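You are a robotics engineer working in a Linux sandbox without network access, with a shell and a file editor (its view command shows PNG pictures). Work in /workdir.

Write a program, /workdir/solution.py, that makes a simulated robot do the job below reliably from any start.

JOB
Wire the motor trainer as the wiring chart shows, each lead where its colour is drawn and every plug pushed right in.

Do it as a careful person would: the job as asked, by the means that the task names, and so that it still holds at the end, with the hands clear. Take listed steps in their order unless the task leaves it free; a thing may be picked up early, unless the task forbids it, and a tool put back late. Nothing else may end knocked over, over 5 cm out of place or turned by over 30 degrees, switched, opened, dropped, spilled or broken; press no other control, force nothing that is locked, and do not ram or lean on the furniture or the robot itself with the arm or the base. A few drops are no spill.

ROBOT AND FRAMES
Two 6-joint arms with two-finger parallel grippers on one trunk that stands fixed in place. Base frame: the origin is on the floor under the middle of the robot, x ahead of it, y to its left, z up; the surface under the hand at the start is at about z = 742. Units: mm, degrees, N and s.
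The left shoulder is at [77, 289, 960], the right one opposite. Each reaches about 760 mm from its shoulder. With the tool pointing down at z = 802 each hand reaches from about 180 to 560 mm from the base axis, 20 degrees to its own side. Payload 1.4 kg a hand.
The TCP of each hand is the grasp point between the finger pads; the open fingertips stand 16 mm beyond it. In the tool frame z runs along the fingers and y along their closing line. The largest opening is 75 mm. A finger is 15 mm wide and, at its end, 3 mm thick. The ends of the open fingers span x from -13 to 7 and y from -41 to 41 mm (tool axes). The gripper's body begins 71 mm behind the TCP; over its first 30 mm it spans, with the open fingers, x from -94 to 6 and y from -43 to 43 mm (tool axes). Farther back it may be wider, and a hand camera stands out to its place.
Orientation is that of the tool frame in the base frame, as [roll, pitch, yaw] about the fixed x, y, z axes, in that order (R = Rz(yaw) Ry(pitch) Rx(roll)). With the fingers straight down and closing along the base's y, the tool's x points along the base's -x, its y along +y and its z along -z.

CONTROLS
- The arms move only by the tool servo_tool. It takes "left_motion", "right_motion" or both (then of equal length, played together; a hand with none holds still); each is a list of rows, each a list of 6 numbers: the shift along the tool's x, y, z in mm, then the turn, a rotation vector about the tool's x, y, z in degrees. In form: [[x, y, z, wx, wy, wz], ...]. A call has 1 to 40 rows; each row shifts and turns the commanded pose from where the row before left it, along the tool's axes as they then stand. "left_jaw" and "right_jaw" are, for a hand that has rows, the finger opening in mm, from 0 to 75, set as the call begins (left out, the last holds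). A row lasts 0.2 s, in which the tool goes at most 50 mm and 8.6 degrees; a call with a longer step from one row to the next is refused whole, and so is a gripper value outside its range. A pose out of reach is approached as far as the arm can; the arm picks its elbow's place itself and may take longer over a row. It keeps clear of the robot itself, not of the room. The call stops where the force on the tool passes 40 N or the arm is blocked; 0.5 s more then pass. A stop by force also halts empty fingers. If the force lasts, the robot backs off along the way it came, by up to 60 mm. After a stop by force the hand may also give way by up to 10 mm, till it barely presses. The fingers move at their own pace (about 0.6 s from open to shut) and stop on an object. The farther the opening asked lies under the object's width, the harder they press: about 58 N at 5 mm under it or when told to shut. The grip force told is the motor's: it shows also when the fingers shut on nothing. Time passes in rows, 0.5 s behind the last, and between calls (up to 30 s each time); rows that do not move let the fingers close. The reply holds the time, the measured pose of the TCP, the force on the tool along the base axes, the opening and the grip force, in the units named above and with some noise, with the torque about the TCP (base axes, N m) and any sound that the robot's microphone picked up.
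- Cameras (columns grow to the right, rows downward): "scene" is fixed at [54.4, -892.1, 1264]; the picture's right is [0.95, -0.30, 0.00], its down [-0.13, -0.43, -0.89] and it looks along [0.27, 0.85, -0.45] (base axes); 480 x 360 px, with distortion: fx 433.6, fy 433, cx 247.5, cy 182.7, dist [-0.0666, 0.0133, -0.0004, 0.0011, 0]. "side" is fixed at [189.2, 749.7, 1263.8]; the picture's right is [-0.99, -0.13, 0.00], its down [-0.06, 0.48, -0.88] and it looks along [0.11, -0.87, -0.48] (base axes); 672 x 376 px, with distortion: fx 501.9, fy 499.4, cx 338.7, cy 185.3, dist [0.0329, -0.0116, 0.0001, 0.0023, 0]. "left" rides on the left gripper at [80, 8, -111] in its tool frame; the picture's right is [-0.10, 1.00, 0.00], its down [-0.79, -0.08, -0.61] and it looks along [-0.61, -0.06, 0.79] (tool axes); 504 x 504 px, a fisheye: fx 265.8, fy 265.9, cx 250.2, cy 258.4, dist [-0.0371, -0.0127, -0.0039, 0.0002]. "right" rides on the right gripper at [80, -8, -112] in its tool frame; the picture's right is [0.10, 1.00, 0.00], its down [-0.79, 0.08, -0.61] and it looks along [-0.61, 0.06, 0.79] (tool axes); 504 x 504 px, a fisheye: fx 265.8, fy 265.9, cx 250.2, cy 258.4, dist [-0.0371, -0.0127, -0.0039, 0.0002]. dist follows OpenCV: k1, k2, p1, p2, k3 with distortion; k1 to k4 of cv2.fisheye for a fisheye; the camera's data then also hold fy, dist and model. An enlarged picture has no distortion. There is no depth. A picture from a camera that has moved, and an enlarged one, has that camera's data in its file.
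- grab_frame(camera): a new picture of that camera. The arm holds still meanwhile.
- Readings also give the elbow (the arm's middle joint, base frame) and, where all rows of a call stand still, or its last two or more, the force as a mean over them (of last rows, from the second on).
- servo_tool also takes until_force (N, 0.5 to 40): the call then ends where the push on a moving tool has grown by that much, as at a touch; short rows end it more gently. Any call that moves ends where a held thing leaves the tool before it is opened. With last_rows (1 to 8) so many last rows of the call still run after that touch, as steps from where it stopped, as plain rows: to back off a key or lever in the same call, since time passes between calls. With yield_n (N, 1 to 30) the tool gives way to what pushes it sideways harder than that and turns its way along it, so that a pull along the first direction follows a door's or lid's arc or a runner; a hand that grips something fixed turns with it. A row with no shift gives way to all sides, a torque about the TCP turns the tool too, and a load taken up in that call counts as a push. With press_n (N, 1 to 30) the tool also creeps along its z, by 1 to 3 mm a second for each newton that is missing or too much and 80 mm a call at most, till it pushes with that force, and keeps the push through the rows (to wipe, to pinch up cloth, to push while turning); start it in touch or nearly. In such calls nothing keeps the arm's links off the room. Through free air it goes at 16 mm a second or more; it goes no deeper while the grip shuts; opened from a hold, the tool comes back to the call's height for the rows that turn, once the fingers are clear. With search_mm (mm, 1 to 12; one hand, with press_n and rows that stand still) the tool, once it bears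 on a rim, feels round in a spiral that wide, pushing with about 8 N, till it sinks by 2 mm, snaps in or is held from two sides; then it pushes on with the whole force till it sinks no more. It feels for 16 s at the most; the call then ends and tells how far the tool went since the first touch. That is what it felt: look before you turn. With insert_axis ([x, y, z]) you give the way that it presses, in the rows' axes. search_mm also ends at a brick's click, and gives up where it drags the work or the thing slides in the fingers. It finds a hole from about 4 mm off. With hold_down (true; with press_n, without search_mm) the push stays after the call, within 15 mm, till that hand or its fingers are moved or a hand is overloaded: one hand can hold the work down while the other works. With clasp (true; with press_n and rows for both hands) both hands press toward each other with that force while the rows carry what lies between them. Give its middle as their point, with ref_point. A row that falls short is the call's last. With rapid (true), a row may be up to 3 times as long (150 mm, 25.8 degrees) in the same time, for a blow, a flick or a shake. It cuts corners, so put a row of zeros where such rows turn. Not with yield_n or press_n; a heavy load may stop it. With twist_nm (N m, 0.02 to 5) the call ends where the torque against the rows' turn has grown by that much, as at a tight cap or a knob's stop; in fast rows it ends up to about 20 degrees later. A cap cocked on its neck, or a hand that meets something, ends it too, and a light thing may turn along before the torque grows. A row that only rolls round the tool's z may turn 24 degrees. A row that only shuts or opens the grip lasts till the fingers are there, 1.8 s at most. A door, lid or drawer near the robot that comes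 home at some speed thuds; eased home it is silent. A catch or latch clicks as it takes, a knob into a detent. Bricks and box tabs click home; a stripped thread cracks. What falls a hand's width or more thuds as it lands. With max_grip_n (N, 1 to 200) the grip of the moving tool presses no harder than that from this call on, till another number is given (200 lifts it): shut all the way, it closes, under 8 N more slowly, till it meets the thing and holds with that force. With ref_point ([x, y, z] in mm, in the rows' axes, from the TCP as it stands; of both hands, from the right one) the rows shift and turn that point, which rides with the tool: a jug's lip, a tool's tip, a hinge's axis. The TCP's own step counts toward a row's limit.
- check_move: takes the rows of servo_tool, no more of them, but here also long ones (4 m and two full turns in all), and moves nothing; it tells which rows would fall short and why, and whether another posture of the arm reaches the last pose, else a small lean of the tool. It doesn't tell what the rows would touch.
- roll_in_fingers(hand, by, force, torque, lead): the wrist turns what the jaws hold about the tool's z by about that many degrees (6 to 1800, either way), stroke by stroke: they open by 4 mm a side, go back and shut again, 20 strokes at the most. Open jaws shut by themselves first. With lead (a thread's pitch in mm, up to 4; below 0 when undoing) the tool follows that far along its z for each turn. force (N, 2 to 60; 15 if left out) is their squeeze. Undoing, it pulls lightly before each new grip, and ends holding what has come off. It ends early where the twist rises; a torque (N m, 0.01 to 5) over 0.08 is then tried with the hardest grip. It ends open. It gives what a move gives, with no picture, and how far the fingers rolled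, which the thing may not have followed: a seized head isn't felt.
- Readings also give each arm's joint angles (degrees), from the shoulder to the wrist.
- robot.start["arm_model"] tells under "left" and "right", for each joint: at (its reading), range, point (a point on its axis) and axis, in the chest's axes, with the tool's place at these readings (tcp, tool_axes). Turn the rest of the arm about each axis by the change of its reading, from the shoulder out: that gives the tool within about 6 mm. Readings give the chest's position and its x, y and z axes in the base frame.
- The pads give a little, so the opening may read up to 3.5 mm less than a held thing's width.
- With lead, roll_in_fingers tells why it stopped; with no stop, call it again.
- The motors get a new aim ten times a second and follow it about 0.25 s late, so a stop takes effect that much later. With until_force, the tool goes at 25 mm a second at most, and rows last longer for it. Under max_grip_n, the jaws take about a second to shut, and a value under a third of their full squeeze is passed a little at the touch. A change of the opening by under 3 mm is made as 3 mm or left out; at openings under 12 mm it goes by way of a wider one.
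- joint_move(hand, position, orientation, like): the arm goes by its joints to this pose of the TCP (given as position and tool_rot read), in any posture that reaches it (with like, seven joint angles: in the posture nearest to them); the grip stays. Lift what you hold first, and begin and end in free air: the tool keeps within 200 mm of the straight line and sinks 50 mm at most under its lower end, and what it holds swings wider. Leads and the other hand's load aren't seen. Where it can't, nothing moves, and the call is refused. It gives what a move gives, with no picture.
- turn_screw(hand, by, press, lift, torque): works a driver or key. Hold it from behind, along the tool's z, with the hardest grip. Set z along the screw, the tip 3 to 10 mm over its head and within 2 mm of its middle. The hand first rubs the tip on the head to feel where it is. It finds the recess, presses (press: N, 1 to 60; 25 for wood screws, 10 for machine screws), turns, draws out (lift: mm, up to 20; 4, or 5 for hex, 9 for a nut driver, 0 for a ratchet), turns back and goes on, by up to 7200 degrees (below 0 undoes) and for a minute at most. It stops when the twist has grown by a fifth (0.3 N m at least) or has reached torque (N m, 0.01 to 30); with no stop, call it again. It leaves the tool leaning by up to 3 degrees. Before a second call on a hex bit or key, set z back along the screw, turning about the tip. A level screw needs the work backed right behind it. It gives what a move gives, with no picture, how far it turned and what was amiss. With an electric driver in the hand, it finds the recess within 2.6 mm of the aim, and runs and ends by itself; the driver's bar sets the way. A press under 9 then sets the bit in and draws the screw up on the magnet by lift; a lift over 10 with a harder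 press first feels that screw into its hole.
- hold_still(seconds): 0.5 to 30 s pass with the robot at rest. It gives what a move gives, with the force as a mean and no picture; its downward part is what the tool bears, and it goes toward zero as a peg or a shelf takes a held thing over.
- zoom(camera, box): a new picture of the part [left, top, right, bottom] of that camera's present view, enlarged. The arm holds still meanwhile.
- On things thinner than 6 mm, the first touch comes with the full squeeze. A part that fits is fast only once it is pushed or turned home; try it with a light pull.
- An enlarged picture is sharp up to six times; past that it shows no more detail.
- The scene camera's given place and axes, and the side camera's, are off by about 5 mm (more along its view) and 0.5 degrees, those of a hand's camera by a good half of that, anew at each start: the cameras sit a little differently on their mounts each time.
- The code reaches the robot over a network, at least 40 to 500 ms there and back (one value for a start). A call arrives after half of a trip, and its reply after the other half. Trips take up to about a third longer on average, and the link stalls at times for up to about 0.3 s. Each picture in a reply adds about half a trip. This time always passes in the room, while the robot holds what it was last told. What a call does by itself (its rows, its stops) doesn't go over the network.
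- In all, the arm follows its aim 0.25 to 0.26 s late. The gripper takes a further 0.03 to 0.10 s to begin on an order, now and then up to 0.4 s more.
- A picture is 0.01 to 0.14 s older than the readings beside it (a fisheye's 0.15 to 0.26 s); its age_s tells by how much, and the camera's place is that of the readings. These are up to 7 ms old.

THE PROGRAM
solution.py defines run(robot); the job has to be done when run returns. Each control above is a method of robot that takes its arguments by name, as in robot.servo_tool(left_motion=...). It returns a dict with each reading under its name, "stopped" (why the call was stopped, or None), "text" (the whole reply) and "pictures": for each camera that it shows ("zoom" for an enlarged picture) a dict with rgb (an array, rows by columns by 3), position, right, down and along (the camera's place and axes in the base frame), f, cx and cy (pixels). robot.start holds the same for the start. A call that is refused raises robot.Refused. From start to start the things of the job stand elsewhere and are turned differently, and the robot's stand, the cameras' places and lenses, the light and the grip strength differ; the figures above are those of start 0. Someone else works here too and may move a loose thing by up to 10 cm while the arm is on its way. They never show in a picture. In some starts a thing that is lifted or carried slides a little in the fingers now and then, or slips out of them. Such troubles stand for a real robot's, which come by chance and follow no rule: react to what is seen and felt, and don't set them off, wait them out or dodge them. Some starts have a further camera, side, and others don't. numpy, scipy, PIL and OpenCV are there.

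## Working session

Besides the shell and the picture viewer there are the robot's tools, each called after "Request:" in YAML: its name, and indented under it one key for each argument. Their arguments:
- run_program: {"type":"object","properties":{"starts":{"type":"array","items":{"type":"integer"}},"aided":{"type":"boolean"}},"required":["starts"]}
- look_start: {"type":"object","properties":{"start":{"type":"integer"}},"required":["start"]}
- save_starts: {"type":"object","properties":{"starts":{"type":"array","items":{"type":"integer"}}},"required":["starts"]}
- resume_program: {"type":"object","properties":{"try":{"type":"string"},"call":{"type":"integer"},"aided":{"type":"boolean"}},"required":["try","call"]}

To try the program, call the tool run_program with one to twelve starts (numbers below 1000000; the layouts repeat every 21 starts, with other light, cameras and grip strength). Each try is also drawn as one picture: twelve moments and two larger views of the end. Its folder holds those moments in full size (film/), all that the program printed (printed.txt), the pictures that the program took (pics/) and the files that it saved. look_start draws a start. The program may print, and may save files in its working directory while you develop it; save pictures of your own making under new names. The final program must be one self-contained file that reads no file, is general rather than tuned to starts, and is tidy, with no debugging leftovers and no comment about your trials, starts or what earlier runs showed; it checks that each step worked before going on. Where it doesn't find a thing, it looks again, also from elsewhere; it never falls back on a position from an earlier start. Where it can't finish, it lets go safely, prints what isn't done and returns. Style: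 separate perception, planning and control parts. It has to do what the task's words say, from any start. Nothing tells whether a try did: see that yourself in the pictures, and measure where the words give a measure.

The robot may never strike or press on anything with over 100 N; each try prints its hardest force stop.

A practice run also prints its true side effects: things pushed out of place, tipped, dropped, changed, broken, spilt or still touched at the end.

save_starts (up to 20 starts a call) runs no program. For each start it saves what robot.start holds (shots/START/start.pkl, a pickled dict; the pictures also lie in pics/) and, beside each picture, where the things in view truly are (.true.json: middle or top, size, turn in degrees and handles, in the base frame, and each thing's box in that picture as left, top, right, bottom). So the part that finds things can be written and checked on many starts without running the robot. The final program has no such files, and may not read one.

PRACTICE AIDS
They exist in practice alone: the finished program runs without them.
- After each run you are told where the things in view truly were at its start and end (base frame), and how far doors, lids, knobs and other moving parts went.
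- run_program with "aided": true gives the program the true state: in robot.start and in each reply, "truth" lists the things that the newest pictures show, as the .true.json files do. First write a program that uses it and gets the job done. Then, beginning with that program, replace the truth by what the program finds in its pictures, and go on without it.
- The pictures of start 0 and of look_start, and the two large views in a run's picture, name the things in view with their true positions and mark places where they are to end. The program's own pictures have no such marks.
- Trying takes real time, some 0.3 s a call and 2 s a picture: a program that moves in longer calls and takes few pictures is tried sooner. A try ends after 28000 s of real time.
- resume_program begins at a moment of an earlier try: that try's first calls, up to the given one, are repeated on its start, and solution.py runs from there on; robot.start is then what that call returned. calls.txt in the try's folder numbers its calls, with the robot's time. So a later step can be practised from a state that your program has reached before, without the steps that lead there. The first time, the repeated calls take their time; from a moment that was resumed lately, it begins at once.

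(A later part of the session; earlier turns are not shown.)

```bash
cd /workdir; cat src/i_plans.py src/m_arm.py
```

```text
# ---------------------------------------------------------------------------------------------
# Planning: views, grasps, pivots and insertions
# ---------------------------------------------------------------------------------------------

GRASP_JAW, HOLD_JAW, RELEASE_JAW = 28.0, 12.0, 26.0
LEAD_REACH = 195.0   # the farthest that a held plug is taken from its lead's other socket
PIVOT_DEPTH = 18.0   # of the pin's tip under the wall's top edge
PIVOT_SLANT = 18.0   # of the plug at the wall, with only its pin touching
PIVOT_LOSS = {1: 7.0, -1: 10.0}  # of a swing that is raised or lowered, as the pads spring back
SEATING_SWINGS = (5.0, 45.0)
SWING_COSTS = {-72: 4.5, -50: 1, -42: 1, -20: 4, 50: 4, 68: 3.5, 80: 2.5, 88: 2.5, 96: 4.5}


@dataclass
class Errand:
    """One plug's way into a socket.

    tether is the place of its lead's other plug once that is seated, trail a place toward which
    its cable trails, and swing the way in which it is best held.
    """
    colour: str
    socket: int
    tether: np.ndarray
    trail: np.ndarray
    swing: float = None


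def cheapest(options, is_possible):
    """The first possible plan of (cost, plan) pairs, by rising cost."""
    return next((plan for _, plan in sorted(options, key=lambda o: o[0]) if is_possible(plan)), None)


def outward(hand, place):
    return azimuth(place - shoulder(hand))


def plan_view(room, hand, target, facing=None, steepness=22, distance=280):
    """A pose that sees a target about as asked, or as near to that as the room allows."""
    facing = outward(hand, target) if facing is None else facing
    options = [(abs(turn) / 30 + abs(lean) / 10 + farther / 50,
                viewpoint(room.calibration, hand, target, facing + turn, steepness + lean, distance + farther))
               for turn in (0, -30, 30, -60, 60, -90, 90) for lean in (0, -10, -20, -30, 10, 20, 30)
               for farther in (0, 40, 80)]

    def over_cables(T):
        near = any(norm(T[:2, 3] - room.socket(socket)[:2]) < 150 for socket in room.plugged)
        return T[2, 3] > PANEL_Z + (145 if near else 70)

    return cheapest(options, lambda T: over_cables(T) and room.reaches(hand, T, 6) and room.clearance(hand, T, 75) > 22)


@dataclass
class Grasp:
    """The tool's pose and opening round a plug, and the swing with which it will be held."""
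    pose: np.ndarray
    jaw: float
    swing: float
    cost: float

    @property
    def hover(self):
        return shifted(self.pose, 35 * UP)


@dataclass
class Pick:
    """Which hand takes which plug, how and where to."""
    hand: str
    plug: np.ndarray
    grasp: Grasp
    errand: Errand
    cost: float


def grasps_of(plug, tried):
    """Grasps across a plug's rear half; the shutting fingers square a plug that lies askew."""
    tried = [T for T in tried if norm(T[:3, 3] - plug[:3, 3]) < 35]
    for turn, tilt, spin in itertools.product(np.arange(0, 360, 7.5), range(42, -25, -6), range(-21, 22, 7)):
        R = rot_z(azimuth(plug[:3, 2]) + turn) @ rot_x(spin) @ rot_y(180 - tilt)
        axis = plug[:3, 2] @ R
        askew = abs(axis[1])
        if askew < 0.8:
            behind = PINCH_BEHIND_MIDDLE - 1 + min(3.0, 2.5 * (axis[0] > 0) + 4 * max(0, -plug[2, 2] - 0.2))
            place = apply(plug, [0, 0, 10 * askew - behind]) + UP * 9 * abs(sin(spin))
            cost = (askew * 5) ** 2 + (spin / 9) ** 2 + abs(tilt - 30) / 100 + max(0, -tilt) / 8
            cost += sum(max(0, 4 - 8 * np.linalg.norm(R - T[:3, :3])) for T in tried)
            for narrower in (0, 7):
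                yield Grasp(pose(R, place - R @ PINCH), GRASP_JAW - narrower + 22 * askew,
                            atan2(axis[0], axis[2]), cost + narrower / 3)


def can_grasp(room, hand, grasp):
    return all(room.clearance(hand, T, grasp.jaw) > 4 and room.reaches(hand, T) for T in (grasp.pose, grasp.hover))


def plan_grasp(room, hand, plug, errand, tried):
    """A grasp in which the plug can be seated, or from which it can be swung pin-down."""

    @functools.cache
    def leads_on(swing):
        return bool(plan_facing(room, hand, errand, held_plug(swing)) is not None
                    or plan_pivot(room, hand, plug, held_plug(swing), errand))

    grasps = [grasp for grasp in grasps_of(plug, tried) if min(SWING_COSTS) < grasp.swing < max(SWING_COSTS)]
    for grasp in grasps:
        grasp.cost += np.interp(grasp.swing, list(SWING_COSTS), list(SWING_COSTS.values()))
    return cheapest([(grasp.cost, grasp) for grasp in grasps],
                    lambda grasp: can_grasp(room, hand, grasp) and leads_on(4 * round(grasp.swing / 4)))


def crowding(room, T, camera, target):
    """A cost for standing plugs and their cables being near the hand or in its line of sight."""
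    if not room.plugged:
        return 0.0
    local = inverse(room.calibration.panel) @ T
    posts = np.array([SOCKETS[s] + z * UP for s in room.plugged for z in (10, 30, 50, 70)])
    eye, target = apply(local, camera[:3, 3]), apply(inverse(room.calibration.panel), target)
    sight = target + np.linspace(0, 0.8, 16)[:, None] * (eye - target)
    balls = np.vstack([FINGER_BALLS, BODY_BALLS])
    near = (norm(apply(local, balls[:, :3])[:, None] - posts) - balls[:, 3:]).min()
    return max(0.0, 22 - norm(sight[:, None] - posts).min()) / 4 + max(0.0, 32 - near) / 8


def seating_pose(room, socket, facing, plug):
    """The tool's pose that holds a plug upright and home in a socket."""
    home = apply(room.calibration.panel, standing_plug(socket)[:3, 3])
    return pose(rot_z(facing) @ rot_y(180), home) @ inverse(plug)


def can_seat(room, hand, socket, facing, plug):
    T = seating_pose(room, socket, facing, plug)
    return all(room.clearance(hand, U, RELEASE_JAW) > 5 and room.reaches(hand, U)
               for U in (T, shifted(T, 45 * UP)))


def seating_options(room, hand, errand, plug):
    """(cost, facing) pairs. The wrist should bear the push, and the cable not hide the plug."""
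    place = room.socket(errand.socket)
    for facing in outward(hand, place) + np.arange(-100, 101, 10):
        T = seating_pose(room, errand.socket, facing, plug)
        q = joints_for(hand, T)
        give = joint_give(hand, q, apply(plug, TIP), -25 * UP)
        aside = abs(wrap(facing - azimuth(place - errand.trail)))
        yield (norm(give[3:]) / 6 + max(0, 15 - joint_margin(q)) / 3 + max(0, 15 - joint_margin(q + give)) / 3
               + crowding(room, T, room.calibration.mount[hand], place)
               + max(0, 45 - aside) / 12 + max(0, aside - 80) / 40), facing


def plan_facing(room, hand, errand, plug, tried=()):
    """The best way to face while a held plug is seated, away from the ways already tried."""
    if not SEATING_SWINGS[0] < swing_of(plug) < SEATING_SWINGS[1]:
        return None
    options = [(cost + sum(max(0, 30 - abs(facing - other)) / 5 for other in tried), facing)
               for cost, facing in seating_options(room, hand, errand, plug)]
    return cheapest(options, lambda facing: can_seat(room, hand, errand.socket, facing, plug))


def plan_swing(room, hand, errand):
    """The swing with which a plug is best held for a socket, with some leeway if possible."""
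    options = [(cost + abs(swing - 20) / 8 + (6 - leeway), (facing, swing, leeway))
               for swing in range(12, 41, 4) for cost, facing in seating_options(room, hand, errand, held_plug(swing))
               for leeway in (6, 3, 0)]
    plan = cheapest(options, lambda p: all(can_seat(room, hand, errand.socket, p[0], held_plug(p[1] + off))
                                           for off in (-p[2], p[2] / 2)))
    return None if plan is None else plan[1]


def push_direction(hand, T, plug):
    """Straight down, or leant as little as the soft wrist needs to bear the push."""
    q, tip = joints_for(hand, T), apply(plug, TIP)
    return min((lean * heading(a) - UP for lean in (0, 0.1, 0.2) for a in range(0, 360, 30)),
               key=lambda push: max(7, *np.abs(joint_give(hand, q, tip, 20 * push)[3:])) + 5 * norm(push[:2]))


@dataclass
class Pivot:
    """Poses that lead up to a wall, press the pin on it while the hand tilts, and back off."""
    inward: np.ndarray
    near: list
    along: list
    away: np.ndarray


def pivot_at(wall, inward, plug, wanted):
    """The hand faces the wall to raise a plug's swing, and backs against it to lower it."""
    swing, lever = swing_of(plug), norm(apply(plug, TIP) - PINCH)
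    sense = 1 if wanted > swing else -1

    def at(slant, tilt, back=0.0):
        pinch = wall - heading(inward) * (lever * sin(slant) + 2 + back) + UP * lever * cos(slant)
        return hand_pose(pinch, inward + 90 - 90 * sense, tilt, 0, PINCH)

    last = wanted + sense * (PIVOT_SLANT + PIVOT_LOSS[sense])
    slant = min(np.clip(abs(swing - 6) - 18, 42, 54), abs(last - swing))
    first = swing + sense * slant
    return Pivot(heading(inward), [shifted(at(slant, first, 18), 25 * UP), at(slant, first, 5)],
                 [at(PIVOT_SLANT, tilt) for tilt in np.linspace(first, last, 4)],
                 shifted(at(PIVOT_SLANT, last, 14), 12 * UP))


def plan_pivot(room, hand, start, plug, errand):
    """The poses for a pivot at the handiest free stretch of the trainer's walls."""
    panel, (half_x, half_y) = room.calibration.panel, PANEL_HALF
    sites = [([side * half_x, y], [-side, 0]) for side in (-1, 1) for y in range(-80, 81, 10)]
    sites += [([x, -half_y], [0, 1]) for x in range(-125, 126, 25)]
    options = []
    for (spot, inward), skew in itertools.product(sites, (0, -12, 12, -24, 24)):
        wall = apply(panel, [*spot, -PIVOT_DEPTH])
        span = 0 if errand.tether is None else norm(wall - errand.tether)
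        if span < LEAD_REACH:
            pivot = pivot_at(wall, azimuth(panel[:3, :2] @ inward) + skew, plug, errand.swing)
            near = min([norm(SOCKETS[s, :2] - spot) for s in room.plugged], default=60)
            turn = wrap(azimuth(pivot.away[:3, 1]) - azimuth(start[:3, 1]))
            way = norm(wall - start[:3, 3]) + norm(wall - room.socket(errand.socket))
            options.append((way / 60 + abs(skew) / 8 + max(0, 60 - near) / 8 + abs(turn) / 45
                            + 3 * inward[1] + max(0, span - 120) / 25, pivot))
    return cheapest(options, lambda pivot: all(
        room.clearance(hand, T, HOLD_JAW) > 5 and room.reaches(hand, T, 6)
        for T in (pivot.along[0], pivot.along[-1], *pivot.near, pivot.away)))


def laying_pose(R, plug, place):
    """The tool's pose, turned as R, that sets a held plug down on a place."""
    T = pose(R, place - R @ PINCH)
    lowest = min(apply(T @ plug, TIP)[2] - 2, *apply(T, [[7, 0, 16], [-5, 0, 16]])[:, 2])
    return shifted(T, (place[2] + 1 - lowest) * UP)


def open_places(room, hand, others):
    """(cost, place) pairs for laying a plug down on a hand's side, apart from other plugs."""
    for x, y in itertools.product((200, 230, 260, 290), range(-90, 91, 30)):
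        place = apply(room.calibration.panel, [-HANDS[hand] * x, y, TABLE_Z - PANEL_Z])
        near = min([norm(other[:3, 3] - place) for other in others], default=70)
        yield max(0, 70 - near) / 12 + max(0, 130 - room.elbow_room(place)) / 15 + abs(place[0] - 370) / 100, place


def plan_shift(room, hand, plug, tether, others, tried):
    """A grasp and a laying pose that take a plug from a tight spot out into the open."""
    grasp = cheapest([(grasp.cost, grasp) for grasp in grasps_of(plug, tried)],
                     lambda grasp: can_grasp(room, hand, grasp))
    options = []
    for cost, place in open_places(room, hand, others) if grasp else ():
        if norm(place - plug[:3, 3]) > 40 and (tether is None or norm(place - tether) < LEAD_REACH + 55):
            astray = azimuth(grasp.pose[:3, :3] @ held_plug(grasp.swing)[:3, 2]) - outward(hand, place)
            options += [(cost + abs(turn) / 90 + max(0, abs(wrap(astray + turn)) - 50) / 20,
                         laying_pose(rot_z(turn) @ grasp.pose[:3, :3], held_plug(grasp.swing), place))
                        for turn in range(-120, 121, 30)]
    T = cheapest(options, lambda T: room.clearance(hand, T, GRASP_JAW) > 6 and room.reaches(hand, T, 4))
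    return None if T is None else (grasp, T)


def plan_towing(room, hand, T, errand, others):
    """Poses from which a lead hangs free by its held plug, and then trails its other end down in the open."""
    socket, options = room.socket(errand.socket), []
    for (cost, place), turn, tilt in itertools.product(open_places(room, hand, others), range(-90, 91, 30), (0, 20, 40)):
        way = [hand_pose(np.r_[(place + share * (socket - place))[:2], TABLE_Z + height], outward(hand, place) + turn, tilt)
               for share, height in ((0, LEAD_LENGTH + 20), (0, LEAD_LENGTH - 30), (0.6, 220))]
        options.append((cost + norm(rot_vector(T[:3, :3].T @ way[0][:3, :3])) / 60, way))
    return cheapest(options, lambda way: all(room.reaches(hand, T, 8) and room.clearance(hand, T, HOLD_JAW) > 20
                                             for T in way))


def carrying_height(place, tether):
    """How high a plug is carried: over the other cables as far as its own lead allows."""
    if tether is None:
        return PANEL_Z + 100
    return PANEL_Z + np.clip(30 + np.sqrt(max(0, 175 ** 2 - norm((place - tether)[:2]) ** 2)), 100, 160)


# ---------------------------------------------------------------------------------------------
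# Control: one arm
# ---------------------------------------------------------------------------------------------

class Setback(Exception):
    """A step didn't work out; the job looks again and goes on from what it then sees."""


class OutOfReach(Setback):
    """A loose plug lies where it can't be grasped."""


class OutOfSight(OutOfReach):
    """A loose plug isn't found."""


class Arm:
    """Moves one arm by true poses and takes its pictures."""

    def __init__(self, robot, room, hand):
        self.robot, self.room, self.calibration, self.hand = robot, room, room.calibration, hand
        self.reply = robot.start
        self.command = read_pose(robot.start, hand)
        self.sightings = 0  # pictures in which the panel was made out
        self.greys = []
        self.snapped = False  # whether a plug was heard to snap in

    @property
    def read(self):
        return read_pose(self.reply, self.hand)

    @property
    def pose(self):
        return self.calibration.true(self.hand, self.read)

    @property
    def gap(self):
        return self.reply[self.hand + "_finger_gap"]

    squeeze = property(lambda self: self.reply[self.hand + "_finger_force"])  #dev
    force = property(lambda self: np.array(self.reply.get(self.hand + "_mean force", self.reply[self.hand + "_force"])))  #dev
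    def play(self, commands, jaw=None, **options):
        """Commands a pose for each row; tells whether all of them were played."""
        if jaw is not None:
            options[self.hand + "_jaw"] = jaw
        commands = path(self.hand, [self.command] + [in_range(self.hand, T) for T in commands], 45, 8)
        for first in range(0, len(commands), 40):
            part = [self.command, *commands[first:first + 40]]
            rows = [pose_step(inverse(a) @ b).tolist() for a, b in zip(part, part[1:])]
            try:
                self.reply = self.robot.servo_tool(**{self.hand + "_motion": rows}, **options)
            except self.robot.Refused as refusal:
                raise Setback(f"a move was refused: {refusal}") from refusal
            self.snapped |= "snap" in str(self.reply.get("heard"))
            self.command = part[-1]
            if self.reply["stopped"] or "out of reach" in self.reply["text"]:
                self.command = self.read
                note("STOP", self.hand, self.reply["stopped"], self.force)  #dev
                return False
        return True

    def go(self, *goals, mm=30, degrees=6, **options):
        legs = [self.command] + [self.calibration.reading_for(self.hand, goal) for goal in goals]
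        if not self.play(path(self.hand, legs, mm, degrees), **options):
            raise Setback("the arm met something on its way")

    def descend(self, goal, point, heights):
        """Comes straight down over a goal, and works off the joints' friction on the way."""
        for height in heights:
            wanted = self.calibration.reading_for(self.hand, shifted(goal, height * UP))
            error = apply(wanted, point) - apply(self.read, point)
            note("      desc", height, -error)  #dev
            step = shifted(self.command, error * [0.7, 0.7, 1])
            if norm(error) > 30 or not self.play(blend(self.hand, self.command, step, 6, 3)):
                raise Setback("the arm is held back")

    def grip(self, opening, force=None, rows=4):
        options = {} if force is None else {"max_grip_n": force}
        self.play([self.command] * rows, jaw=opening, **options)

    def picture(self):
        """A new picture; where it shows the panel, it also sharpens the calibration."""
        calibration = self.calibration
        picture = Picture(self.robot.grab_frame(camera=self.hand)["pictures"][self.hand])
        guess = inverse(calibration.panel) @ calibration.camera(self.hand, picture)
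        uncovered = 0.65 - 0.028 * len(self.room.plugged)
        seen = track_panel(picture, guess, uncovered) or track_panel(picture, search_panel(picture, guess))
        picture.fixed = seen is not None and calibration.update(self.hand, picture, *seen)
        if picture.fixed:
            self.sightings += 1
            greys = socket_grey(picture, seen[0])
            note("  grey", len(greys), np.median(greys, 0) if len(greys) else None)  #dev
            if len(greys) >= 8 and len(self.greys) < 8:
                self.greys.append(np.median(greys, 0))
        if self.greys:
            picture.neutral = np.median(self.greys, 0)
        picture.pose = calibration.camera(self.hand, picture)
        if picture.fixed and np.sqrt(np.trace(seen[1][:3, :3])) < 0.8:
            picture.pose = calibration.panel @ seen[0]
        return picture

    def close_up(self, wide, place, radius):
        """An enlarged picture of a place that a picture just taken shows."""
        half = max(42, radius * wide.focal[0] / norm(place - wide.pose[:3, 3]))
        x, y = np.clip(wide.project(place), half, np.array(wide.rgb.shape[1::-1]) - half)
        box = [int(v) for v in (x - half, y - half, x + half, y + half)]
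        picture = Picture(self.robot.zoom(camera=self.hand, box=box)["pictures"]["zoom"], wide.neutral)
        picture.pose = wide.pose @ inverse(wide.read) @ picture.read
        return picture
```

```bash
cd /workdir; cat src/y_search.py src/h_room.py
```

```text
# ---------------------------------------------------------------------------------------------
# Control: looking round
# ---------------------------------------------------------------------------------------------

class Bench:
    """The two hands, and what they have found out about the things before them."""

    def __init__(self, robot):
        self.calibration = Calibration(robot.start)
        self.room = Room(self.calibration)
        self.hands = {name: Hand(robot, self.room, name) for name in HANDS}
        self.wiring = {}
        self.last_seen = {colour: [] for colour in PLUG_TINTS}

    def use(self, name):
        """A hand to work with, the other one being out of the way."""
        for other in self.hands.values():
            if other.hand != name:
                other.park()
        return self.hands[name]

    def hands_for(self, place):
        """The hands' names, the one on that side of the trainer first."""
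        return sorted(HANDS, key=lambda name: -HANDS[name] * (place[1] - self.calibration.panel[1, 3]))

    def open_sockets(self, colour):
        return [socket for socket in self.wiring[colour] if socket not in self.room.plugged]

    def tether(self, colour):
        """The place of a lead's seated plug, or None."""
        seated = [socket for socket in self.wiring.get(colour, []) if socket in self.room.plugged]
        return self.room.socket(seated[0]) if seated else None

    def other_plugs(self, colour):
        """The loose plugs of the other leads, as they were last seen."""
        return [plug for other in self.wiring if other != colour and self.open_sockets(other)
                for plug in self.last_seen[other]]

    def survey(self):
        for hand in self.hands.values():
            hand.go(parking_pose(hand.hand), jaw=75)
        for name in HANDS:
            self.calibrate(self.use(name))
            if not self.wiring:
                self.study_chart(self.hands[name])
        if not self.wiring:
            raise Setback("the chart can't be read")

    def calibrate(self, hand):
        """Finds the panel, and views it from several sides to learn how the hand truly stands."""
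        side = HANDS[hand.hand]
        for x, y in ((430, 30), (380, 60), (480, 0), (400, -30), (350, 90), (500, 90)):
            if not hand.sightings:
                hand.go(viewpoint(self.calibration, hand.hand, np.array([x, y * side, PANEL_Z]), -25 * side, 42, 340))
                hand.picture()
        if not hand.sightings:
            raise Setback("the trainer isn't in view")
        pictures = []
        for turn, steepness, x in ((0, 30, 30), (-55, 22, 70), (-50, 50, 40), (45, 35, 30)):
            target = apply(self.calibration.panel, [-x * side, -20, 0])
            pictures.append(hand.look(target, facing=outward(hand.hand, target) + turn * side,
                                      steepness=steepness, distance=240))
        pictures = [picture for picture in pictures if picture is not None]
        if pictures:
            self.calibration.move_mount(hand.hand, measure_mount(pictures, self.calibration.mount[hand.hand]))

    def study_chart(self, hand):
        for facing, distance in ((-15, 330), (10, 380), (-30, 360)):
            picture = hand.look(self.room.chart_pose()[:3, 3], facing=facing * HANDS[hand.hand],
                                steepness=68, distance=distance)
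            reading = picture and read_chart(picture, self.room.chart_pose())
            if reading:
                self.wiring, self.room.chart = reading
                return

    def scan(self, picture, colour, around):
        """What looks like loose plugs of a colour on the table."""
        panel, tether = self.calibration.panel, self.tether(colour)
        corners = np.array(list(itertools.product((-1, 1), (-1, 1), (0, 1))))
        hidden = [np.array(list(itertools.product(*np.transpose(Room.MOUNT)))),
                  apply(panel, corners * [*(PANEL_HALF + 2), -50])]
        hidden += [apply(panel, SOCKETS[socket] + corners * [6, 6, 34])
                   for socket, seated in self.room.plugged.items() if seated == colour]
        found = find_lying_plugs(picture, colour, np.r_[around[:2], TABLE_Z + PLUG_RADIUS], 220, hidden)
        note("  scan", colour, [(round(score, 2), plug[:2, 3].round(), round(azimuth(plug[:3, 2]))) for score, plug in found[:4]])  #dev
        return [plug for score, plug in found if score > 0.6 and self.room.on_table(plug[:3, 3])
                and (tether is None or norm(plug[:3, 3] - tether) < LEAD_LENGTH)][:3]

    def places_to_search(self, colour):
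        side, tether = -1 if SOCKETS[self.wiring[colour], 0].mean() < -30 else 1, self.tether(colour)
        places = [apply(self.calibration.panel, [sign * x, y, TABLE_Z - PANEL_Z]) for sign in (side, -side)
                  for x, y in ((260, -20), (260, 130), (260, -130), (90, 150), (90, -150), (400, 0))]
        return ([plug[:3, 3] for plug in self.last_seen[colour][:1]]
                + [place for place in places if tether is None or norm(place - tether) < LEAD_LENGTH + 30])

    def sight_plugs(self, place, colour, turn):
        """Fits to what looks like loose plugs of a colour round a place, best first."""
        hand = self.use(self.hands_for(place)[0])
        wide, fits = hand.look(place, facing=outward(hand.hand, place) + turn), []
        if wide is None:
            return []
        for other in self.wiring:
            if other != colour and self.open_sockets(other):
                self.last_seen[other] = self.scan(wide, other, place)[:2] or self.last_seen[other]
        for rough in self.scan(wide, colour, place):
            if sum(fit.body > SURE_FIT for fit in fits) < len(self.open_sockets(colour)):
                fits.append(refine_lying_plug(hand.close_up(wide, rough[:3, 3], 40), rough, colour))
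        note("  fits", colour, [(f.plug[:3, 3].round(), round(azimuth(f.plug[:3, 2])), round(pitch_of(f.plug)), round(f.body, 2)) for f in fits])  #dev
        return sorted(fits, key=lambda fit: -fit.body)

    def find_plugs(self, colour, turn):
        """Looks round for the loose plugs of a colour; turn varies the side from which it looks.

        A doubtful one counts if it is seen in the same pose from another side.
        """
        for place in self.places_to_search(colour):
            fits = self.sight_plugs(place, colour, turn)
            earlier = [fit for fit in fits if fit.body > 0.45]
            if earlier and earlier[0].body <= SURE_FIT:
                fits = self.sight_plugs(earlier[0].plug[:3, 3], colour, turn + (45 if turn <= 0 else -45))
            else:
                earlier = []
            plugs = [fit.plug for fit in fits if fit.body > SURE_FIT or any(fit.confirms(other) for other in earlier)]
            if plugs:
                self.last_seen[colour] = plugs
                return plugs
        return []

    def review(self, expected):
        """Looks for plugs of the expected colours in sockets, from other sides where a doubt is left.

        Gives each plug's rise, or None where there is none. A socket that can't be judged is left out.
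        """
        views, doubtful = {socket: [] for socket in expected}, set(expected)
        for name, turn in (("right", 0), ("left", 0), ("left", -60), ("right", -60), ("right", 40), ("left", 40)):
            sockets = [socket for socket in doubtful if SOCKETS[socket, 0] * HANDS[name] < 0]
            if not sockets:
                continue
            hand, target = self.use(name), apply(self.calibration.panel, SOCKETS[sockets].mean(0))
            wide = hand.look(target, facing=outward(name, target) + turn * HANDS[name], steepness=42, distance=260)
            for socket in sockets if wide and wide.fixed else []:
                rise, shows = hand.inspect(wide, socket, expected[socket])
                views[socket].append((rise, shows))
                if rise is not None and abs(rise) < SURELY_HOME:
                    views[socket] = views[socket][-1:]
                    doubtful.remove(socket)
        note("REVIEW", {s: v for s, v in views.items() if s in doubtful})  #dev
        verdicts = {}
        for socket, seen in views.items():
            rises = [rise for rise, _ in seen if rise is not None]
            if rises:
                verdicts[socket] = np.median(rises)
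            elif len(seen) > 1 and not any(shows for _, shows in seen):
                verdicts[socket] = None
        return verdicts


# ---------------------------------------------------------------------------------------------
# Planning: free space and paths
# ---------------------------------------------------------------------------------------------

# Balls that fill the hand, in the tool frame: x, y, z, radius. A finger's y counts from its pad.
FINGER_BALLS = np.array([[5, 1.5, 14, 2], [-3, 1.5, 14, 2], [-11, 3, 4, 3], [2, 5, -5, 5],
                         [-27, 5, -12, 5], [-42, 7, -27, 7], [-2, 10, -40, 10], [-57, 9, -42, 9]])
BODY_BALLS = np.array([[x, y, z, r] for x, z, r in ((-85, -62, 10), (-84, -84, 10), (-4, -84, 10))
                       for y in (-33, 0, 33)]
                      + [[-44, -20, -92, 24], [-44, 20, -92, 24], [-44, 0, -130, 36],
                         [85, 0, -118, 22], [40, 0, -128, 15]], float)


def box_distance(points, low, high):
    beyond = np.maximum(np.asarray(low) - points, points - np.asarray(high))
    return norm(np.maximum(beyond, 0)) + np.minimum(beyond.max(-1), 0)


def blend(hand, start, goal, mm, degrees):
    """Poses along a straight leg, with the wrist's joints turning evenly."""
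    q0, q1 = joints_for(hand, start), joints_for(hand, goal)
    shift = goal[:3, 3] - start[:3, 3]
    turn = max(np.abs(q1 - q0)[3:].max(), norm(rot_vector(start[:3, :3].T @ goal[:3, :3])))
    count = int(max(1, np.ceil(norm(shift) / mm), np.ceil(turn / degrees)))
    while True:
        poses = [pose(forward(hand, q0 + share * (q1 - q0))[:3, :3], start[:3, 3] + share * shift)
                 for share in np.arange(1, count) / count] + [goal]
        if all(norm(rot_vector(a[:3, :3].T @ b[:3, :3])) < 8.4 for a, b in zip([start] + poses, poses)):
            return poses
        count += 1 + count // 4


def path(hand, poses, mm, degrees):
    return [T for a, b in zip(poses, poses[1:]) for T in blend(hand, a, b, mm, degrees)]


class Room:
    """What the hands have to keep clear of."""

    MOUNT = ([-300, -470, 825], [178, 470, 900])
    SHOULDER = ([0, 220, 825], [140, 380, 1030])
    MOTOR = ([78, -12, 0], [120, 72, 38])
    CHART = ([-222, -190, -100], [222, 165, 10])
    WALL_BEHIND_CHART = 37.0
    EDGE_BEFORE_CHART = 340.0

    def __init__(self, calibration):
        self.calibration = calibration
        self.plugged = {}
        self.chart = None

    def chart_pose(self):
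        """As measured, or else about where a chart behind the trainer would stand."""
        if self.chart is not None:
            return self.chart
        return pose(CHART_TURN, self.calibration.panel[:3, 3] + [165, -20, 135])

    def socket(self, index):
        return apply(self.calibration.panel, SOCKETS[index])

    def distance(self, points, may_touch=0.0):
        """From points to the nearest thing; may_touch is added for the table and the panel."""
        local = apply(inverse(self.calibration.panel), points)
        raised = local + np.multiply.outer(may_touch, UP)
        on_chart = apply(inverse(self.chart_pose()), points)
        distances = [raised[:, 2] + PANEL_Z - TABLE_Z,
                     box_distance(raised, [*-PANEL_HALF, -100], [*PANEL_HALF, 0]),
                     box_distance(local, *self.MOTOR), box_distance(points, *self.MOUNT),
                     box_distance(on_chart, *self.CHART),
                     self.chart_pose()[0, 3] + self.WALL_BEHIND_CHART - points[:, 0]]
        for socket in self.plugged:
            distances.append(box_distance(local - SOCKETS[socket], [0, 0, 0], [0, 0, 40]) - 6)
        return np.min(distances, 0)

    def on_table(self, place):
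        """Whether a place lies over the part of the table where a lead can have got to."""
        ahead = place[0] - self.chart_pose()[0, 3]
        return -self.EDGE_BEFORE_CHART - 10 < ahead < 50 and abs(place[1] - self.calibration.panel[1, 3]) < 480

    def elbow_room(self, place):
        """How far a place on the table lies from its edge and from what stands round it."""
        local = apply(inverse(self.calibration.panel), place)
        chart = self.chart_pose()[:2, 3]
        return min(box_distance(local[:2], -PANEL_HALF, PANEL_HALF) + 30, place[0] - self.MOUNT[1][0],
                   box_distance(place[:2] - chart, [-35, self.CHART[0][0]], [99, self.CHART[1][0]]),
                   chart[0] + self.WALL_BEHIND_CHART - place[0], place[0] - chart[0] + self.EDGE_BEFORE_CHART + 30)

    def clearance(self, hand, T, jaw):
        """How far the arm stays from everything; the fingertips may reach down to a surface."""
        _, joints, axes = chain(hand, joints_for(hand, T))
        finger = FINGER_BALLS + [0, jaw / 2, 0, 0]
        balls = np.vstack([finger, finger * [1, -1, 1, 1], BODY_BALLS])
        points = np.vstack([apply(T, balls[:, :3]), joints[3], joints[4], joints[2:4].mean(0),
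                            joints[4] + 65 * HANDS[hand] * axes[4]])
        radii = np.r_[balls[:, 3], 45, 42, 40, 42]
        may_touch = np.where(np.arange(len(points)) < 2 * len(finger), 12.0, 0.0)
        to_shoulder = box_distance(points[:len(balls)] * [1, HANDS[hand], 1], *self.SHOULDER) - balls[:, 3]
        return min((self.distance(points, may_touch) - radii).min(), to_shoulder.min())

    def reaches(self, hand, T, margin=3.0):
        return joint_margin(joints_for(hand, self.calibration.reading_for(hand, T))) > margin

    def slack(self, hand, poses, jaw):
        """The least of clearance and joint margin along a path through poses."""
        return min(min(self.clearance(hand, T, jaw), joint_margin(joints_for(hand, T)) + 8)
                   for T in path(hand, poses, 25, 8))

    def above(self, hand, T, height, jaw):
        """A pose over another at a height, drawn toward open space where it has to be."""
        lifted = shifted(T, UP * max(0.0, height - T[2, 3]))
        open_space = np.array([330.0, 0.6 * lifted[1, 3], lifted[2, 3]])
        options = [eased(hand, shifted(lifted, unit(open_space - lifted[:3, 3]) * d)) for d in range(0, 141, 20)]
        return max(options, key=lambda T: min(self.clearance(hand, T, jaw), 25,
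                                              joint_margin(joints_for(hand, T)) + 20))

    def route(self, hand, start, goal, jaw, height):
        """Poses that lead from start to goal, crossing at a height, or one for each end, or over it."""
        wanted = min(12.0, self.clearance(hand, start, jaw), self.clearance(hand, goal, jaw)) - 3
        routes = []
        for higher in (0, 40, 90):
            first, last = np.broadcast_to(height, 2) + higher
            poses = [self.above(hand, start, first, jaw), self.above(hand, goal, last, jaw), goal]
            middle = hand_pose(np.array([340.0, (start[1, 3] + goal[1, 3]) / 2, max(first, last) + 20]), 0, 15)
            for way in (poses, [poses[0], middle, *poses[1:]]):
                routes.append((self.slack(hand, [start, *way], jaw), way))
                if routes[-1][0] > min(wanted, 7):
                    return way
        slack, way = max(routes, key=lambda route: route[0])
        note("  tight route", slack, wanted)  #dev
        return way if slack > min(wanted, 0) else None


def parking_pose(hand):
    return hand_pose(np.array([270.0, 420.0 * HANDS[hand], 1000.0]), 0)


def viewpoint(calibration, hand, target, facing, steepness, distance):
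    """The pose from which the hand's camera sees a target clear of the fingers."""
    ahead = 12
    point = calibration.mount[hand][:3, 3] + distance * np.array([-sin(ahead), 0, cos(ahead)])
    return hand_pose(target, facing, steepness - ahead, 0, point)
```

```bash
cd /workdir; cat src/d_plugs.py
```

```text
# ---------------------------------------------------------------------------------------------
# Perception: plugs. A plug's frame lies in the middle of its body, with z toward the pin's tip.
# ---------------------------------------------------------------------------------------------

TIP = np.array([0.0, 0.0, 31.0])
BODY_PROFILE = np.array([(15, 5.6), (14.5, 6.08), (-14, 6.08), (-15, 5.05)])  # z, radius
PIN_PROFILE = np.array([(31, 1.0), (30, 2.0), (15, 2.0)])
RING = np.array([heading(a) for a in np.arange(0, 360, 7.5)])

# Shares of red, green and blue once the grey sockets are balanced to neutral.
PLUG_TINTS = {"red": (0.62, 0.20, 0.18), "black": (0.34, 0.335, 0.325), "yellow": (0.48, 0.40, 0.12),
              "green": (0.23, 0.50, 0.27), "blue": (0.18, 0.29, 0.53), "orange": (0.56, 0.305, 0.135)}
GREY_SOCKETS = [2, 3, 5, 7, 8, 9, 10, 11]


def socket_grey(picture, camera):
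    """The colours that a picture shows on the grey sockets."""
    spots = np.array([SOCKETS[s] + 6 * heading(a) for s in GREY_SOCKETS for a in range(0, 360, 45)])
    pixels = picture.project(spots, camera)
    return sample(picture.rgb, pixels)[picture.shows(pixels) & clear_of_fingers(apply(inverse(camera), spots))]


def likeness(balanced, colour):
    """From 0 to 1, how much each pixel looks like a lead of that colour."""
    balanced = np.nan_to_num(balanced)
    light = balanced.sum(-1)
    if colour == "black":
        off = norm(balanced - light[..., None] * PLUG_TINTS[colour])
        return np.clip((0.078 - off) / 0.038, 0, 1) * np.clip((1.9 - light) / 0.4, 0, 1)
    off = norm(balanced / (light[..., None] + 0.01) - PLUG_TINTS[colour])
    alike = np.clip((0.12 - off) / 0.06, 0, 1) * np.clip((light - 0.5) / 0.3, 0, 1)
    for other, tint in PLUG_TINTS.items():
        if other != colour:
            alike *= off < norm(balanced / (light[..., None] + 0.01) - tint) + 0.01
    return alike


def lying_plug(centre, direction, pitch=0.0):
    return pose(rot_z(direction) @ rot_y(90 + pitch), centre)


def pitch_of(plug): return np.degrees(np.arcsin(-plug[2, 2]))  #dev
def plug_along(centre, axis):
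    return lying_plug(centre, azimuth(axis), atan2(-axis[2], norm(axis[:2])))


def plug_templates():
    """For each direction of the pin, weights for maps of thick colour, colour and glint."""
    cells = plane_grid(34, 34, 1.0)
    for direction in np.arange(0, 360, 7.5):
        along, across = cells @ heading(direction), np.abs(cells @ heading(direction + 90))

        def zone(back, front, inner, outer):
            inside = (along >= back) & (along <= front) & (across >= inner) & (across <= outer)
            return np.float32(inside / inside.sum())

        body = zone(-15, 14, 0, 5) - 0.7 * zone(-14, 14, 10, 15) - 0.5 * zone(-32, -23, 0, 9)
        ends = 0.25 * zone(-28, -17, 0, 1.5) - 0.5 * zone(18, 29, 0, 7)
        yield direction, np.dstack([body, ends, 0.3 * zone(18, 28, 0, 1.5)]) / 1.2


PLUG_TEMPLATES = list(plug_templates())


def find_lying_plugs(picture, colour, around, reach, hidden):
    """Plugs that lie on the level of a point, best first, each with a score of up to about 1.

    hidden lists the corners of convex things that are not to be searched.
    """
    grid = plane_grid(reach, reach, 1.0) + around
    pixels = picture.project(grid)
    usable = np.uint8(picture.shows(pixels) & clear_of_fingers(apply(inverse(picture.pose), grid)))
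    eye = picture.pose[:3, 3]
    for corners in hidden:
        shadow = eye + (corners - eye) * ((around[2] - eye[2]) / np.minimum(corners[:, 2:] - eye[2], -20))
        cv2.fillConvexPoly(usable, cv2.convexHull(np.int32(shadow[:, :2] - around[:2] + reach)), 0)
    balanced = np.float32(np.nan_to_num(sample(picture.rgb, pixels)) / picture.neutral)
    alike = np.float32(likeness(cv2.GaussianBlur(balanced, (0, 0), 0.8), colour))
    disc = cv2.getStructuringElement(cv2.MORPH_ELLIPSE, (7, 7))
    thick = cv2.morphologyEx(cv2.blur(alike, (3, 3)), cv2.MORPH_OPEN, disc)
    light = balanced.min(-1)
    glint = np.clip((light - cv2.morphologyEx(light, cv2.MORPH_OPEN, np.ones((9, 9)))) / 0.25, 0, 1)
    maps = np.pad(np.dstack([thick, alike, glint]), ((34, 33), (34, 33), (0, 0)), "edge")
    middles = (cv2.blur(thick, (9, 9)) > 0.6) & (cv2.blur(thick, (31, 31)) < 0.72)
    middles &= cv2.erode(usable, disc, iterations=2) > 0
    found = []
    for left, top, width, height, _ in cv2.connectedComponentsWithStats(np.uint8(middles))[2][1:]:
        patch = maps[top:top + height + 67, left:left + width + 67]
        scores = np.array([cv2.matchTemplate(patch, template, cv2.TM_CCORR) for _, template in PLUG_TEMPLATES])
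        scores *= middles[top:top + height, left:left + width]
        places = grid[top:top + height, left:left + width]
        while scores.max() > 0.5:
            turn, row, column = np.unravel_index(scores.argmax(), scores.shape)
            found.append((float(scores.max()), lying_plug(places[row, column], PLUG_TEMPLATES[turn][0])))
            scores[:, norm(places - places[row, column]) < 22] = 0
    return sorted(found, key=lambda entry: -entry[0])


def outline(picture, plug, profile, spacing):
    """Points along the outline of a turned shape, in the plug's frame, and their normals."""
    points = (profile[:, None, 1:] * RING + profile[:, None, :1] * UP).reshape(-1, 3)
    pixels = picture.project(apply(plug, points))
    hull = cv2.convexHull(np.float32(pixels), returnPoints=False)[:, 0]
    hull = np.r_[hull, hull[0]]
    length = np.r_[0, np.cumsum(norm(np.diff(pixels[hull], axis=0)))]
    at = np.arange(0, length[-1], spacing)
    edge = unit(np.diff(pixels[hull], axis=0))[np.searchsorted(length, at, "right") - 1]
    return (np.stack([np.interp(at, length, points[hull, i]) for i in range(3)], 1),
            edge[:, ::-1] * [1, -1], np.float32(pixels[hull]))


def plug_edges(picture, plug, colour, reach, rear):
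    """Looks across a plug's expected outline, from its tip back to z = rear, for the true one."""
    scale = picture.focal[0] / norm(plug[:3, 3] - picture.pose[:3, 3])
    body, body_normals, hull = outline(picture, plug, BODY_PROFILE, 0.5 * scale)
    pin, pin_normals, _ = outline(picture, plug, PIN_PROFILE, 0.4 * scale)
    keep = body[:, 2] >= min(rear, body[:, 2].max())
    shown = np.array([cv2.pointPolygonTest(hull, tuple(pixel), True) < -0.7 * scale
                      for pixel in picture.project(apply(plug, pin))])
    points, normals = np.r_[body[keep], pin[shown]], np.r_[body_normals[keep], pin_normals[shown]]
    on_body = np.arange(len(points)) < keep.sum()
    pixels, step = picture.project(apply(plug, points)), 0.5
    span, pad = max(2.0, reach * scale), max(6, round(1.4 * scale / step))
    across = step * np.arange(-round(span / step) - pad, round(span / step) + pad + 1)
    smooth = cv2.GaussianBlur(picture.rgb, (0, 0), 1.0) / np.float32(picture.neutral)
    profile = np.nan_to_num(sample(smooth, pixels[:, None] + across[:, None] * normals[:, None]))

    def at(values, offset):
        return values[:, pad + offset:values.shape[1] - pad + offset]

    change = norm(at(profile, 2) - at(profile, -2)) / 0.08
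    alike = likeness(profile, colour)
    leaves = np.clip(0.3 + at(alike, -pad) - at(alike, pad), 0, 1)
    strength = np.tanh(change) * np.where(on_body[:, None], leaves, 0.7 - 0.5 * at(alike, -pad))
    rows, last = np.arange(len(points)), change.shape[1] - 2
    near = np.exp(-0.5 * (across[pad:-pad] / span) ** 2)
    best = np.clip((strength * near * (1 + 0.2 * change)).argmax(1), 1, last)
    for _ in range(3):
        best = np.clip(best + np.argmax([change[rows, best + k] for k in (-1, 0, 1)], 0) - 1, 1, last)
    offset = across[pad + best] + step * peak_offset(change, best)
    return points, normals / scale, pixels + offset[:, None] * normals, strength[rows, best], on_body


SURE_FIT = 0.8


@dataclass
class Fit:
    """A plug's fitted pose, the shares of its body's and its pin's outline that were found, and how unlikely it is."""
    plug: np.ndarray
    body: float
    pin: float
    surprise: float

    def confirms(self, other):
        """Whether this fit and one from another side agree on a plug."""
        between = inverse(self.plug) @ other.plug
        return self.body + other.body > 1.15 and norm(between[:3, 3]) < 10 and between[2, 2] > cos(30)


def fit_plug(pictures, expected, colour, spread, start=None, rear=-16.0, reaches=(2.5, 1.5, 0.8, 0.5, 0.4)):
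    """Fits a plug's outline to pictures.

    spread says how far the plug may be from the expected pose: along x, y, z and about x, y.
    """
    x = np.zeros(5) if start is None else pose_step(inverse(expected) @ start)[:5]
    prior = 1 / np.square(spread)
    for reach in reaches:
        edges = [plug_edges(picture, expected @ step_pose(np.r_[x, 0]), colour, reach, rear)
                 for picture in pictures]

        def gaps(x):
            moved = expected @ step_pose(np.r_[x, 0])
            return np.concatenate([((picture.project(apply(moved, points)) - seen) * normals).sum(1)
                                   for picture, (points, normals, seen, _, _) in zip(pictures, edges)])

        weight, on_body = (np.concatenate([edge[i] for edge in edges]) for i in (3, 4))
        for _ in range(4):
            gap = gaps(x)
            trust = weight / (1 + (gap / (0.25 * reach)) ** 2) / (0.6 * reach) ** 2 / len(pictures)
            J = np.array([gaps(x + d) - gap for d in np.eye(5) * 0.01]).T / 0.01
            x = x - np.linalg.solve(J.T * trust @ J + np.diag(prior), J.T @ (trust * gap) + prior * x)
    found = (np.abs(gaps(x)) < 0.25) & (weight > 0.2)
    plug = expected @ step_pose(np.r_[x, 0])
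    show("fit", pictures, plug, edges, found)  #dev
    return Fit(plug, found[on_body].mean(), found[~on_body].sum() / max(1, (~on_body).sum()), prior @ x ** 2)


def outline_contrast(picture, alike, plug, rear):
    """How much more a plug's body looks like its colour just inside its outline than outside."""
    scale = picture.focal[0] / norm(plug[:3, 3] - picture.pose[:3, 3])
    points, normals, _ = outline(picture, plug, BODY_PROFILE, scale)
    keep = points[:, 2] >= min(rear, points[:, 2].max())
    pixels, step = picture.project(apply(plug, points[keep])), 1.2 * scale * normals[keep]
    return np.nan_to_num(sample(alike, pixels - step) - sample(alike, pixels + step)).mean()


def likeness_map(picture, colour):
    alike = likeness(cv2.GaussianBlur(picture.rgb, (0, 0), 1.0) / picture.neutral, colour)
    return cv2.GaussianBlur(np.float32(alike), (0, 0), 3.0)


def presence(picture, plug, colour):
    """How much of a plug's body shows its colour."""
    spots = [[x, y, z] for x, y in 2.5 * RING[::12, :2] for z in range(-10, 11, 4)]
    return likeness(sample(picture.rgb, picture.project(apply(plug, spots))) / picture.neutral, colour).mean()


def cable_at_tip(picture, plug, colour):
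    """How much more of the lead's colour shows where the pin should be than behind the plug."""
    pixels = picture.project(apply(plug, np.outer([20, 23, 26, -20, -23, -26], UP)))
    alike = likeness(sample(picture.rgb, pixels) / picture.neutral, colour)
    return alike[:3].mean() - alike[3:].mean()


def resting_plug(eye, flat, pitch):
    """A plug on the table, with its rear end held up, that looks from an eye like one that lies flat."""
    lift = max(15 * sin(pitch) + PLUG_RADIUS * cos(pitch), 30 * sin(pitch) + 2) - PLUG_RADIUS
    sight = unit(flat[:3, 3] - eye)
    sinking = sight * sin(pitch) / -sight[2]
    along = sinking @ flat[:3, 2]
    axis = sinking + flat[:3, 2] * (np.sqrt(max(0.0, 1 - sinking @ sinking + along ** 2)) - along)
    return plug_along(flat[:3, 3] + sight * lift / sight[2], axis)


def refine_lying_plug(picture, rough, colour):
    """Fits a plug found on the table to a close picture, trying both ways round and several slopes."""
    alike, fits = likeness_map(picture, colour), []
    for reverse, pitch in itertools.product((0, 180), (0, 12, 24, 36, 48, 60)):
        flats = [lying_plug(rough[:3, 3], azimuth(rough[:3, 2]) + reverse + turn) @ pose(np.eye(3), [0, y, z])
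                 for turn in (-16, -8, 0, 8, 16) for y in (-2, 0, 2) for z in (-3, 0, 3)]
        plug = max((resting_plug(picture.pose[:3, 3], flat, pitch) for flat in flats),
                   key=lambda plug: outline_contrast(picture, alike, plug, -16))
        fit = fit_plug([picture], plug, colour, [1.5, 3, 3, 8, 4], reaches=(2, 1.2, 0.8, 0.5))
        fit.surprise += pitch / 10 + reverse / 90 + 12 * max(0.0, cable_at_tip(picture, fit.plug, colour))
        fits.append(fit)
    note("    pitches", [(round(pitch_of(f.plug)), round(f.body, 2), round(f.pin, 2)) for f in fits])  #dev
    return max(fits, key=lambda fit: fit.body + fit.pin / 4 - fit.surprise / 50)


def find_plug_near(picture, plug, colour):
    """A fit to a loose plug that lies near a known pose."""
    alike = likeness_map(picture, colour)
    shifts = [np.array([x, y, 0.0]) for x in range(-9, 10, 3) for y in range(-9, 10, 3)]
    shift = max(shifts, key=lambda shift: outline_contrast(picture, alike, shifted(plug, shift), -16)
                - norm(shift) / 100)
    fits = [fit_plug([picture], start, colour, [2, 3, 1.5, 5, 4], reaches=(4, 2.5, 1.5, 0.8, 0.5))
            for start in (plug, shifted(plug, shift))]
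    return fits[1] if fits[1].body > fits[0].body + 0.08 else fits[0]


PINCH = np.array([2.0, 0.0, 12.0])  # where a plug's axis passes between the pads, in the tool frame
PINCH_BEHIND_MIDDLE = 8.0


def held_plug(swing, slide=0.0):
    """A plug's pose in the tool frame: swung from the fingers' line toward the camera."""
    R = rot_y(swing)
    return pose(R, PINCH + (PINCH_BEHIND_MIDDLE + slide) * R[:, 2])


def swing_of(plug):
    return atan2(plug[0, 2], plug[2, 2])


def slide_of(plug):
    """How much farther out of the fingers than usual a held plug sits."""
    return -apply(inverse(plug), PINCH)[2] - PINCH_BEHIND_MIDDLE


def end_support(picture, plugs):
    """For each pose of a held plug, how clearly its tip and the rim of its rear face show."""
    smooth = cv2.GaussianBlur(picture.rgb, (0, 0), 1.2)
    rim = BODY_PROFILE[-1, 0] * UP + BODY_PROFILE[-1, 1] * RING[np.arange(-5, 6)]
    support = []
    for plug in plugs:
        pin, normals, _ = outline(picture, plug, PIN_PROFILE, 2.0)
        at_tip = pin[:, 2] >= min(TIP[2] - 1.05, pin[:, 2].max())
        pixels, normals = picture.project(apply(plug, pin[at_tip])), normals[at_tip]
        across, along = (norm(sample(smooth, pixels + 1.5 * d) - sample(smooth, pixels - 1.5 * d))
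                         for d in (normals, normals[:, ::-1] * [1, -1]))
        pixels = picture.project(apply(plug, rim))
        bevel, face = (sample(smooth, pixels + [0, d]).sum(-1) for d in (-2, 2))
        support.append([np.tanh(np.maximum(across - along, 0) / 14).mean(),
                        np.tanh((bevel - face) / (bevel + 30) / 0.12).mean()])
    return np.nan_to_num(support)


def out_of_fingers(picture, plug):
    """The z from which on a held plug shows beyond the fingertips."""
    eye, corner = apply(inverse(plug), [picture.pose[:3, 3], [7, 0, 16]])
    return np.clip(corner[2] + corner[0] * (corner[2] - eye[2]) / max(eye[0] - corner[0], 20) + 2, 2, 11)


def fit_held_plug(pictures, alike, colour, swing):
    """A fit to a held plug, from a guess at its swing, and the support that its ends give it.

    The body's front is found first; the swing about it is then told by the plug's two ends, as
    print or a cable can spoil either of them.
    """
    picture = pictures[-1]
    plug = max((shifted(held_plug(swing, slide), [0, y, 0]) for slide in np.arange(-17, 11, 1.5) for y in (-1, 0, 1)),
               key=lambda plug: outline_contrast(picture, alike, plug, out_of_fingers(picture, plug)))
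    fit = fit_plug(pictures, plug, colour, [4, 1.5, 3, 3, 10], rear=out_of_fingers(picture, plug))
    front = pose(np.eye(3), [PLUG_RADIUS, 0, BODY_PROFILE[1, 0]])
    for turns in (np.arange(-14, 14, 0.5), np.arange(-3, 3, 0.25)):
        plugs = [fit.plug @ front @ pose(rot_y(turn), np.zeros(3)) @ inverse(front) for turn in turns]
        support = np.max([end_support(picture, plugs) for picture in pictures], 0)
        best = cv2.GaussianBlur(support.sum(1), (1, 5), 1.0)[:, 0].argmax()
        fit = fit_plug(pictures, plugs[best], colour, [3, 1, 3, 2, 0.2], rear=out_of_fingers(picture, plugs[best]),
                       reaches=(0.8, 0.5, 0.4))
    note("    held", swing, swing_of(fit.plug), apply(inverse(fit.plug), PINCH), round(fit.body, 2), support[best].round(2))  #dev
    return fit, support[best]


def find_held_plug(pictures, colour):
    """The pose of a plug in the hand and how sure it is, from 0 to 1, by pictures posed in the tool frame."""
    alike = likeness_map(pictures[-1], colour)
    fits = [fit_held_plug(pictures, alike, colour, swing) for swing in range(-20, 61, 16)]
    fit, (tip, rim) = max(fits, key=lambda pair: 3 * pair[0].body + pair[1].sum()
                          - (apply(inverse(pair[0].plug), PINCH)[0] / 10) ** 2)
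    rim_shows = np.clip((38 - swing_of(fit.plug)) / 10, 0, 1)
    return fit.plug, min(fit.body, (tip + rim) / (1 + 0.5 * rim_shows))


SURELY_HOME, HOME_TOLERANCE = 1.0, 1.3  # a plug's rise, as one picture and as several measure it


def standing_plug(socket, rise=0.0):
    """A plug's pose in the panel frame, short of home by rise."""
    return pose(rot_x(180), SOCKETS[socket] + (TIP[2] - PIN_LENGTH + rise) * UP)


def measure_rise(picture, socket, colour):
    """How far a plug stands out of its socket, in a picture posed in the panel frame, or None."""
    alike = likeness_map(picture, colour)
    plug = max((standing_plug(socket, rise) for rise in np.arange(0, 14, 1.0)),
               key=lambda plug: outline_contrast(picture, alike, plug, -16))
    fit = fit_plug([picture], plug, colour, [0.2, 0.2, 3, 1, 1], reaches=(1.5, 0.8, 0.5))
    rise = fit.plug[2, 3] - standing_plug(socket)[2, 3]
    note("    rise", socket, colour, rise, fit.body, presence(picture, fit.plug, colour))  #dev
    return rise if fit.body > 0.4 and presence(picture, fit.plug, colour) > 0.4 else None
```

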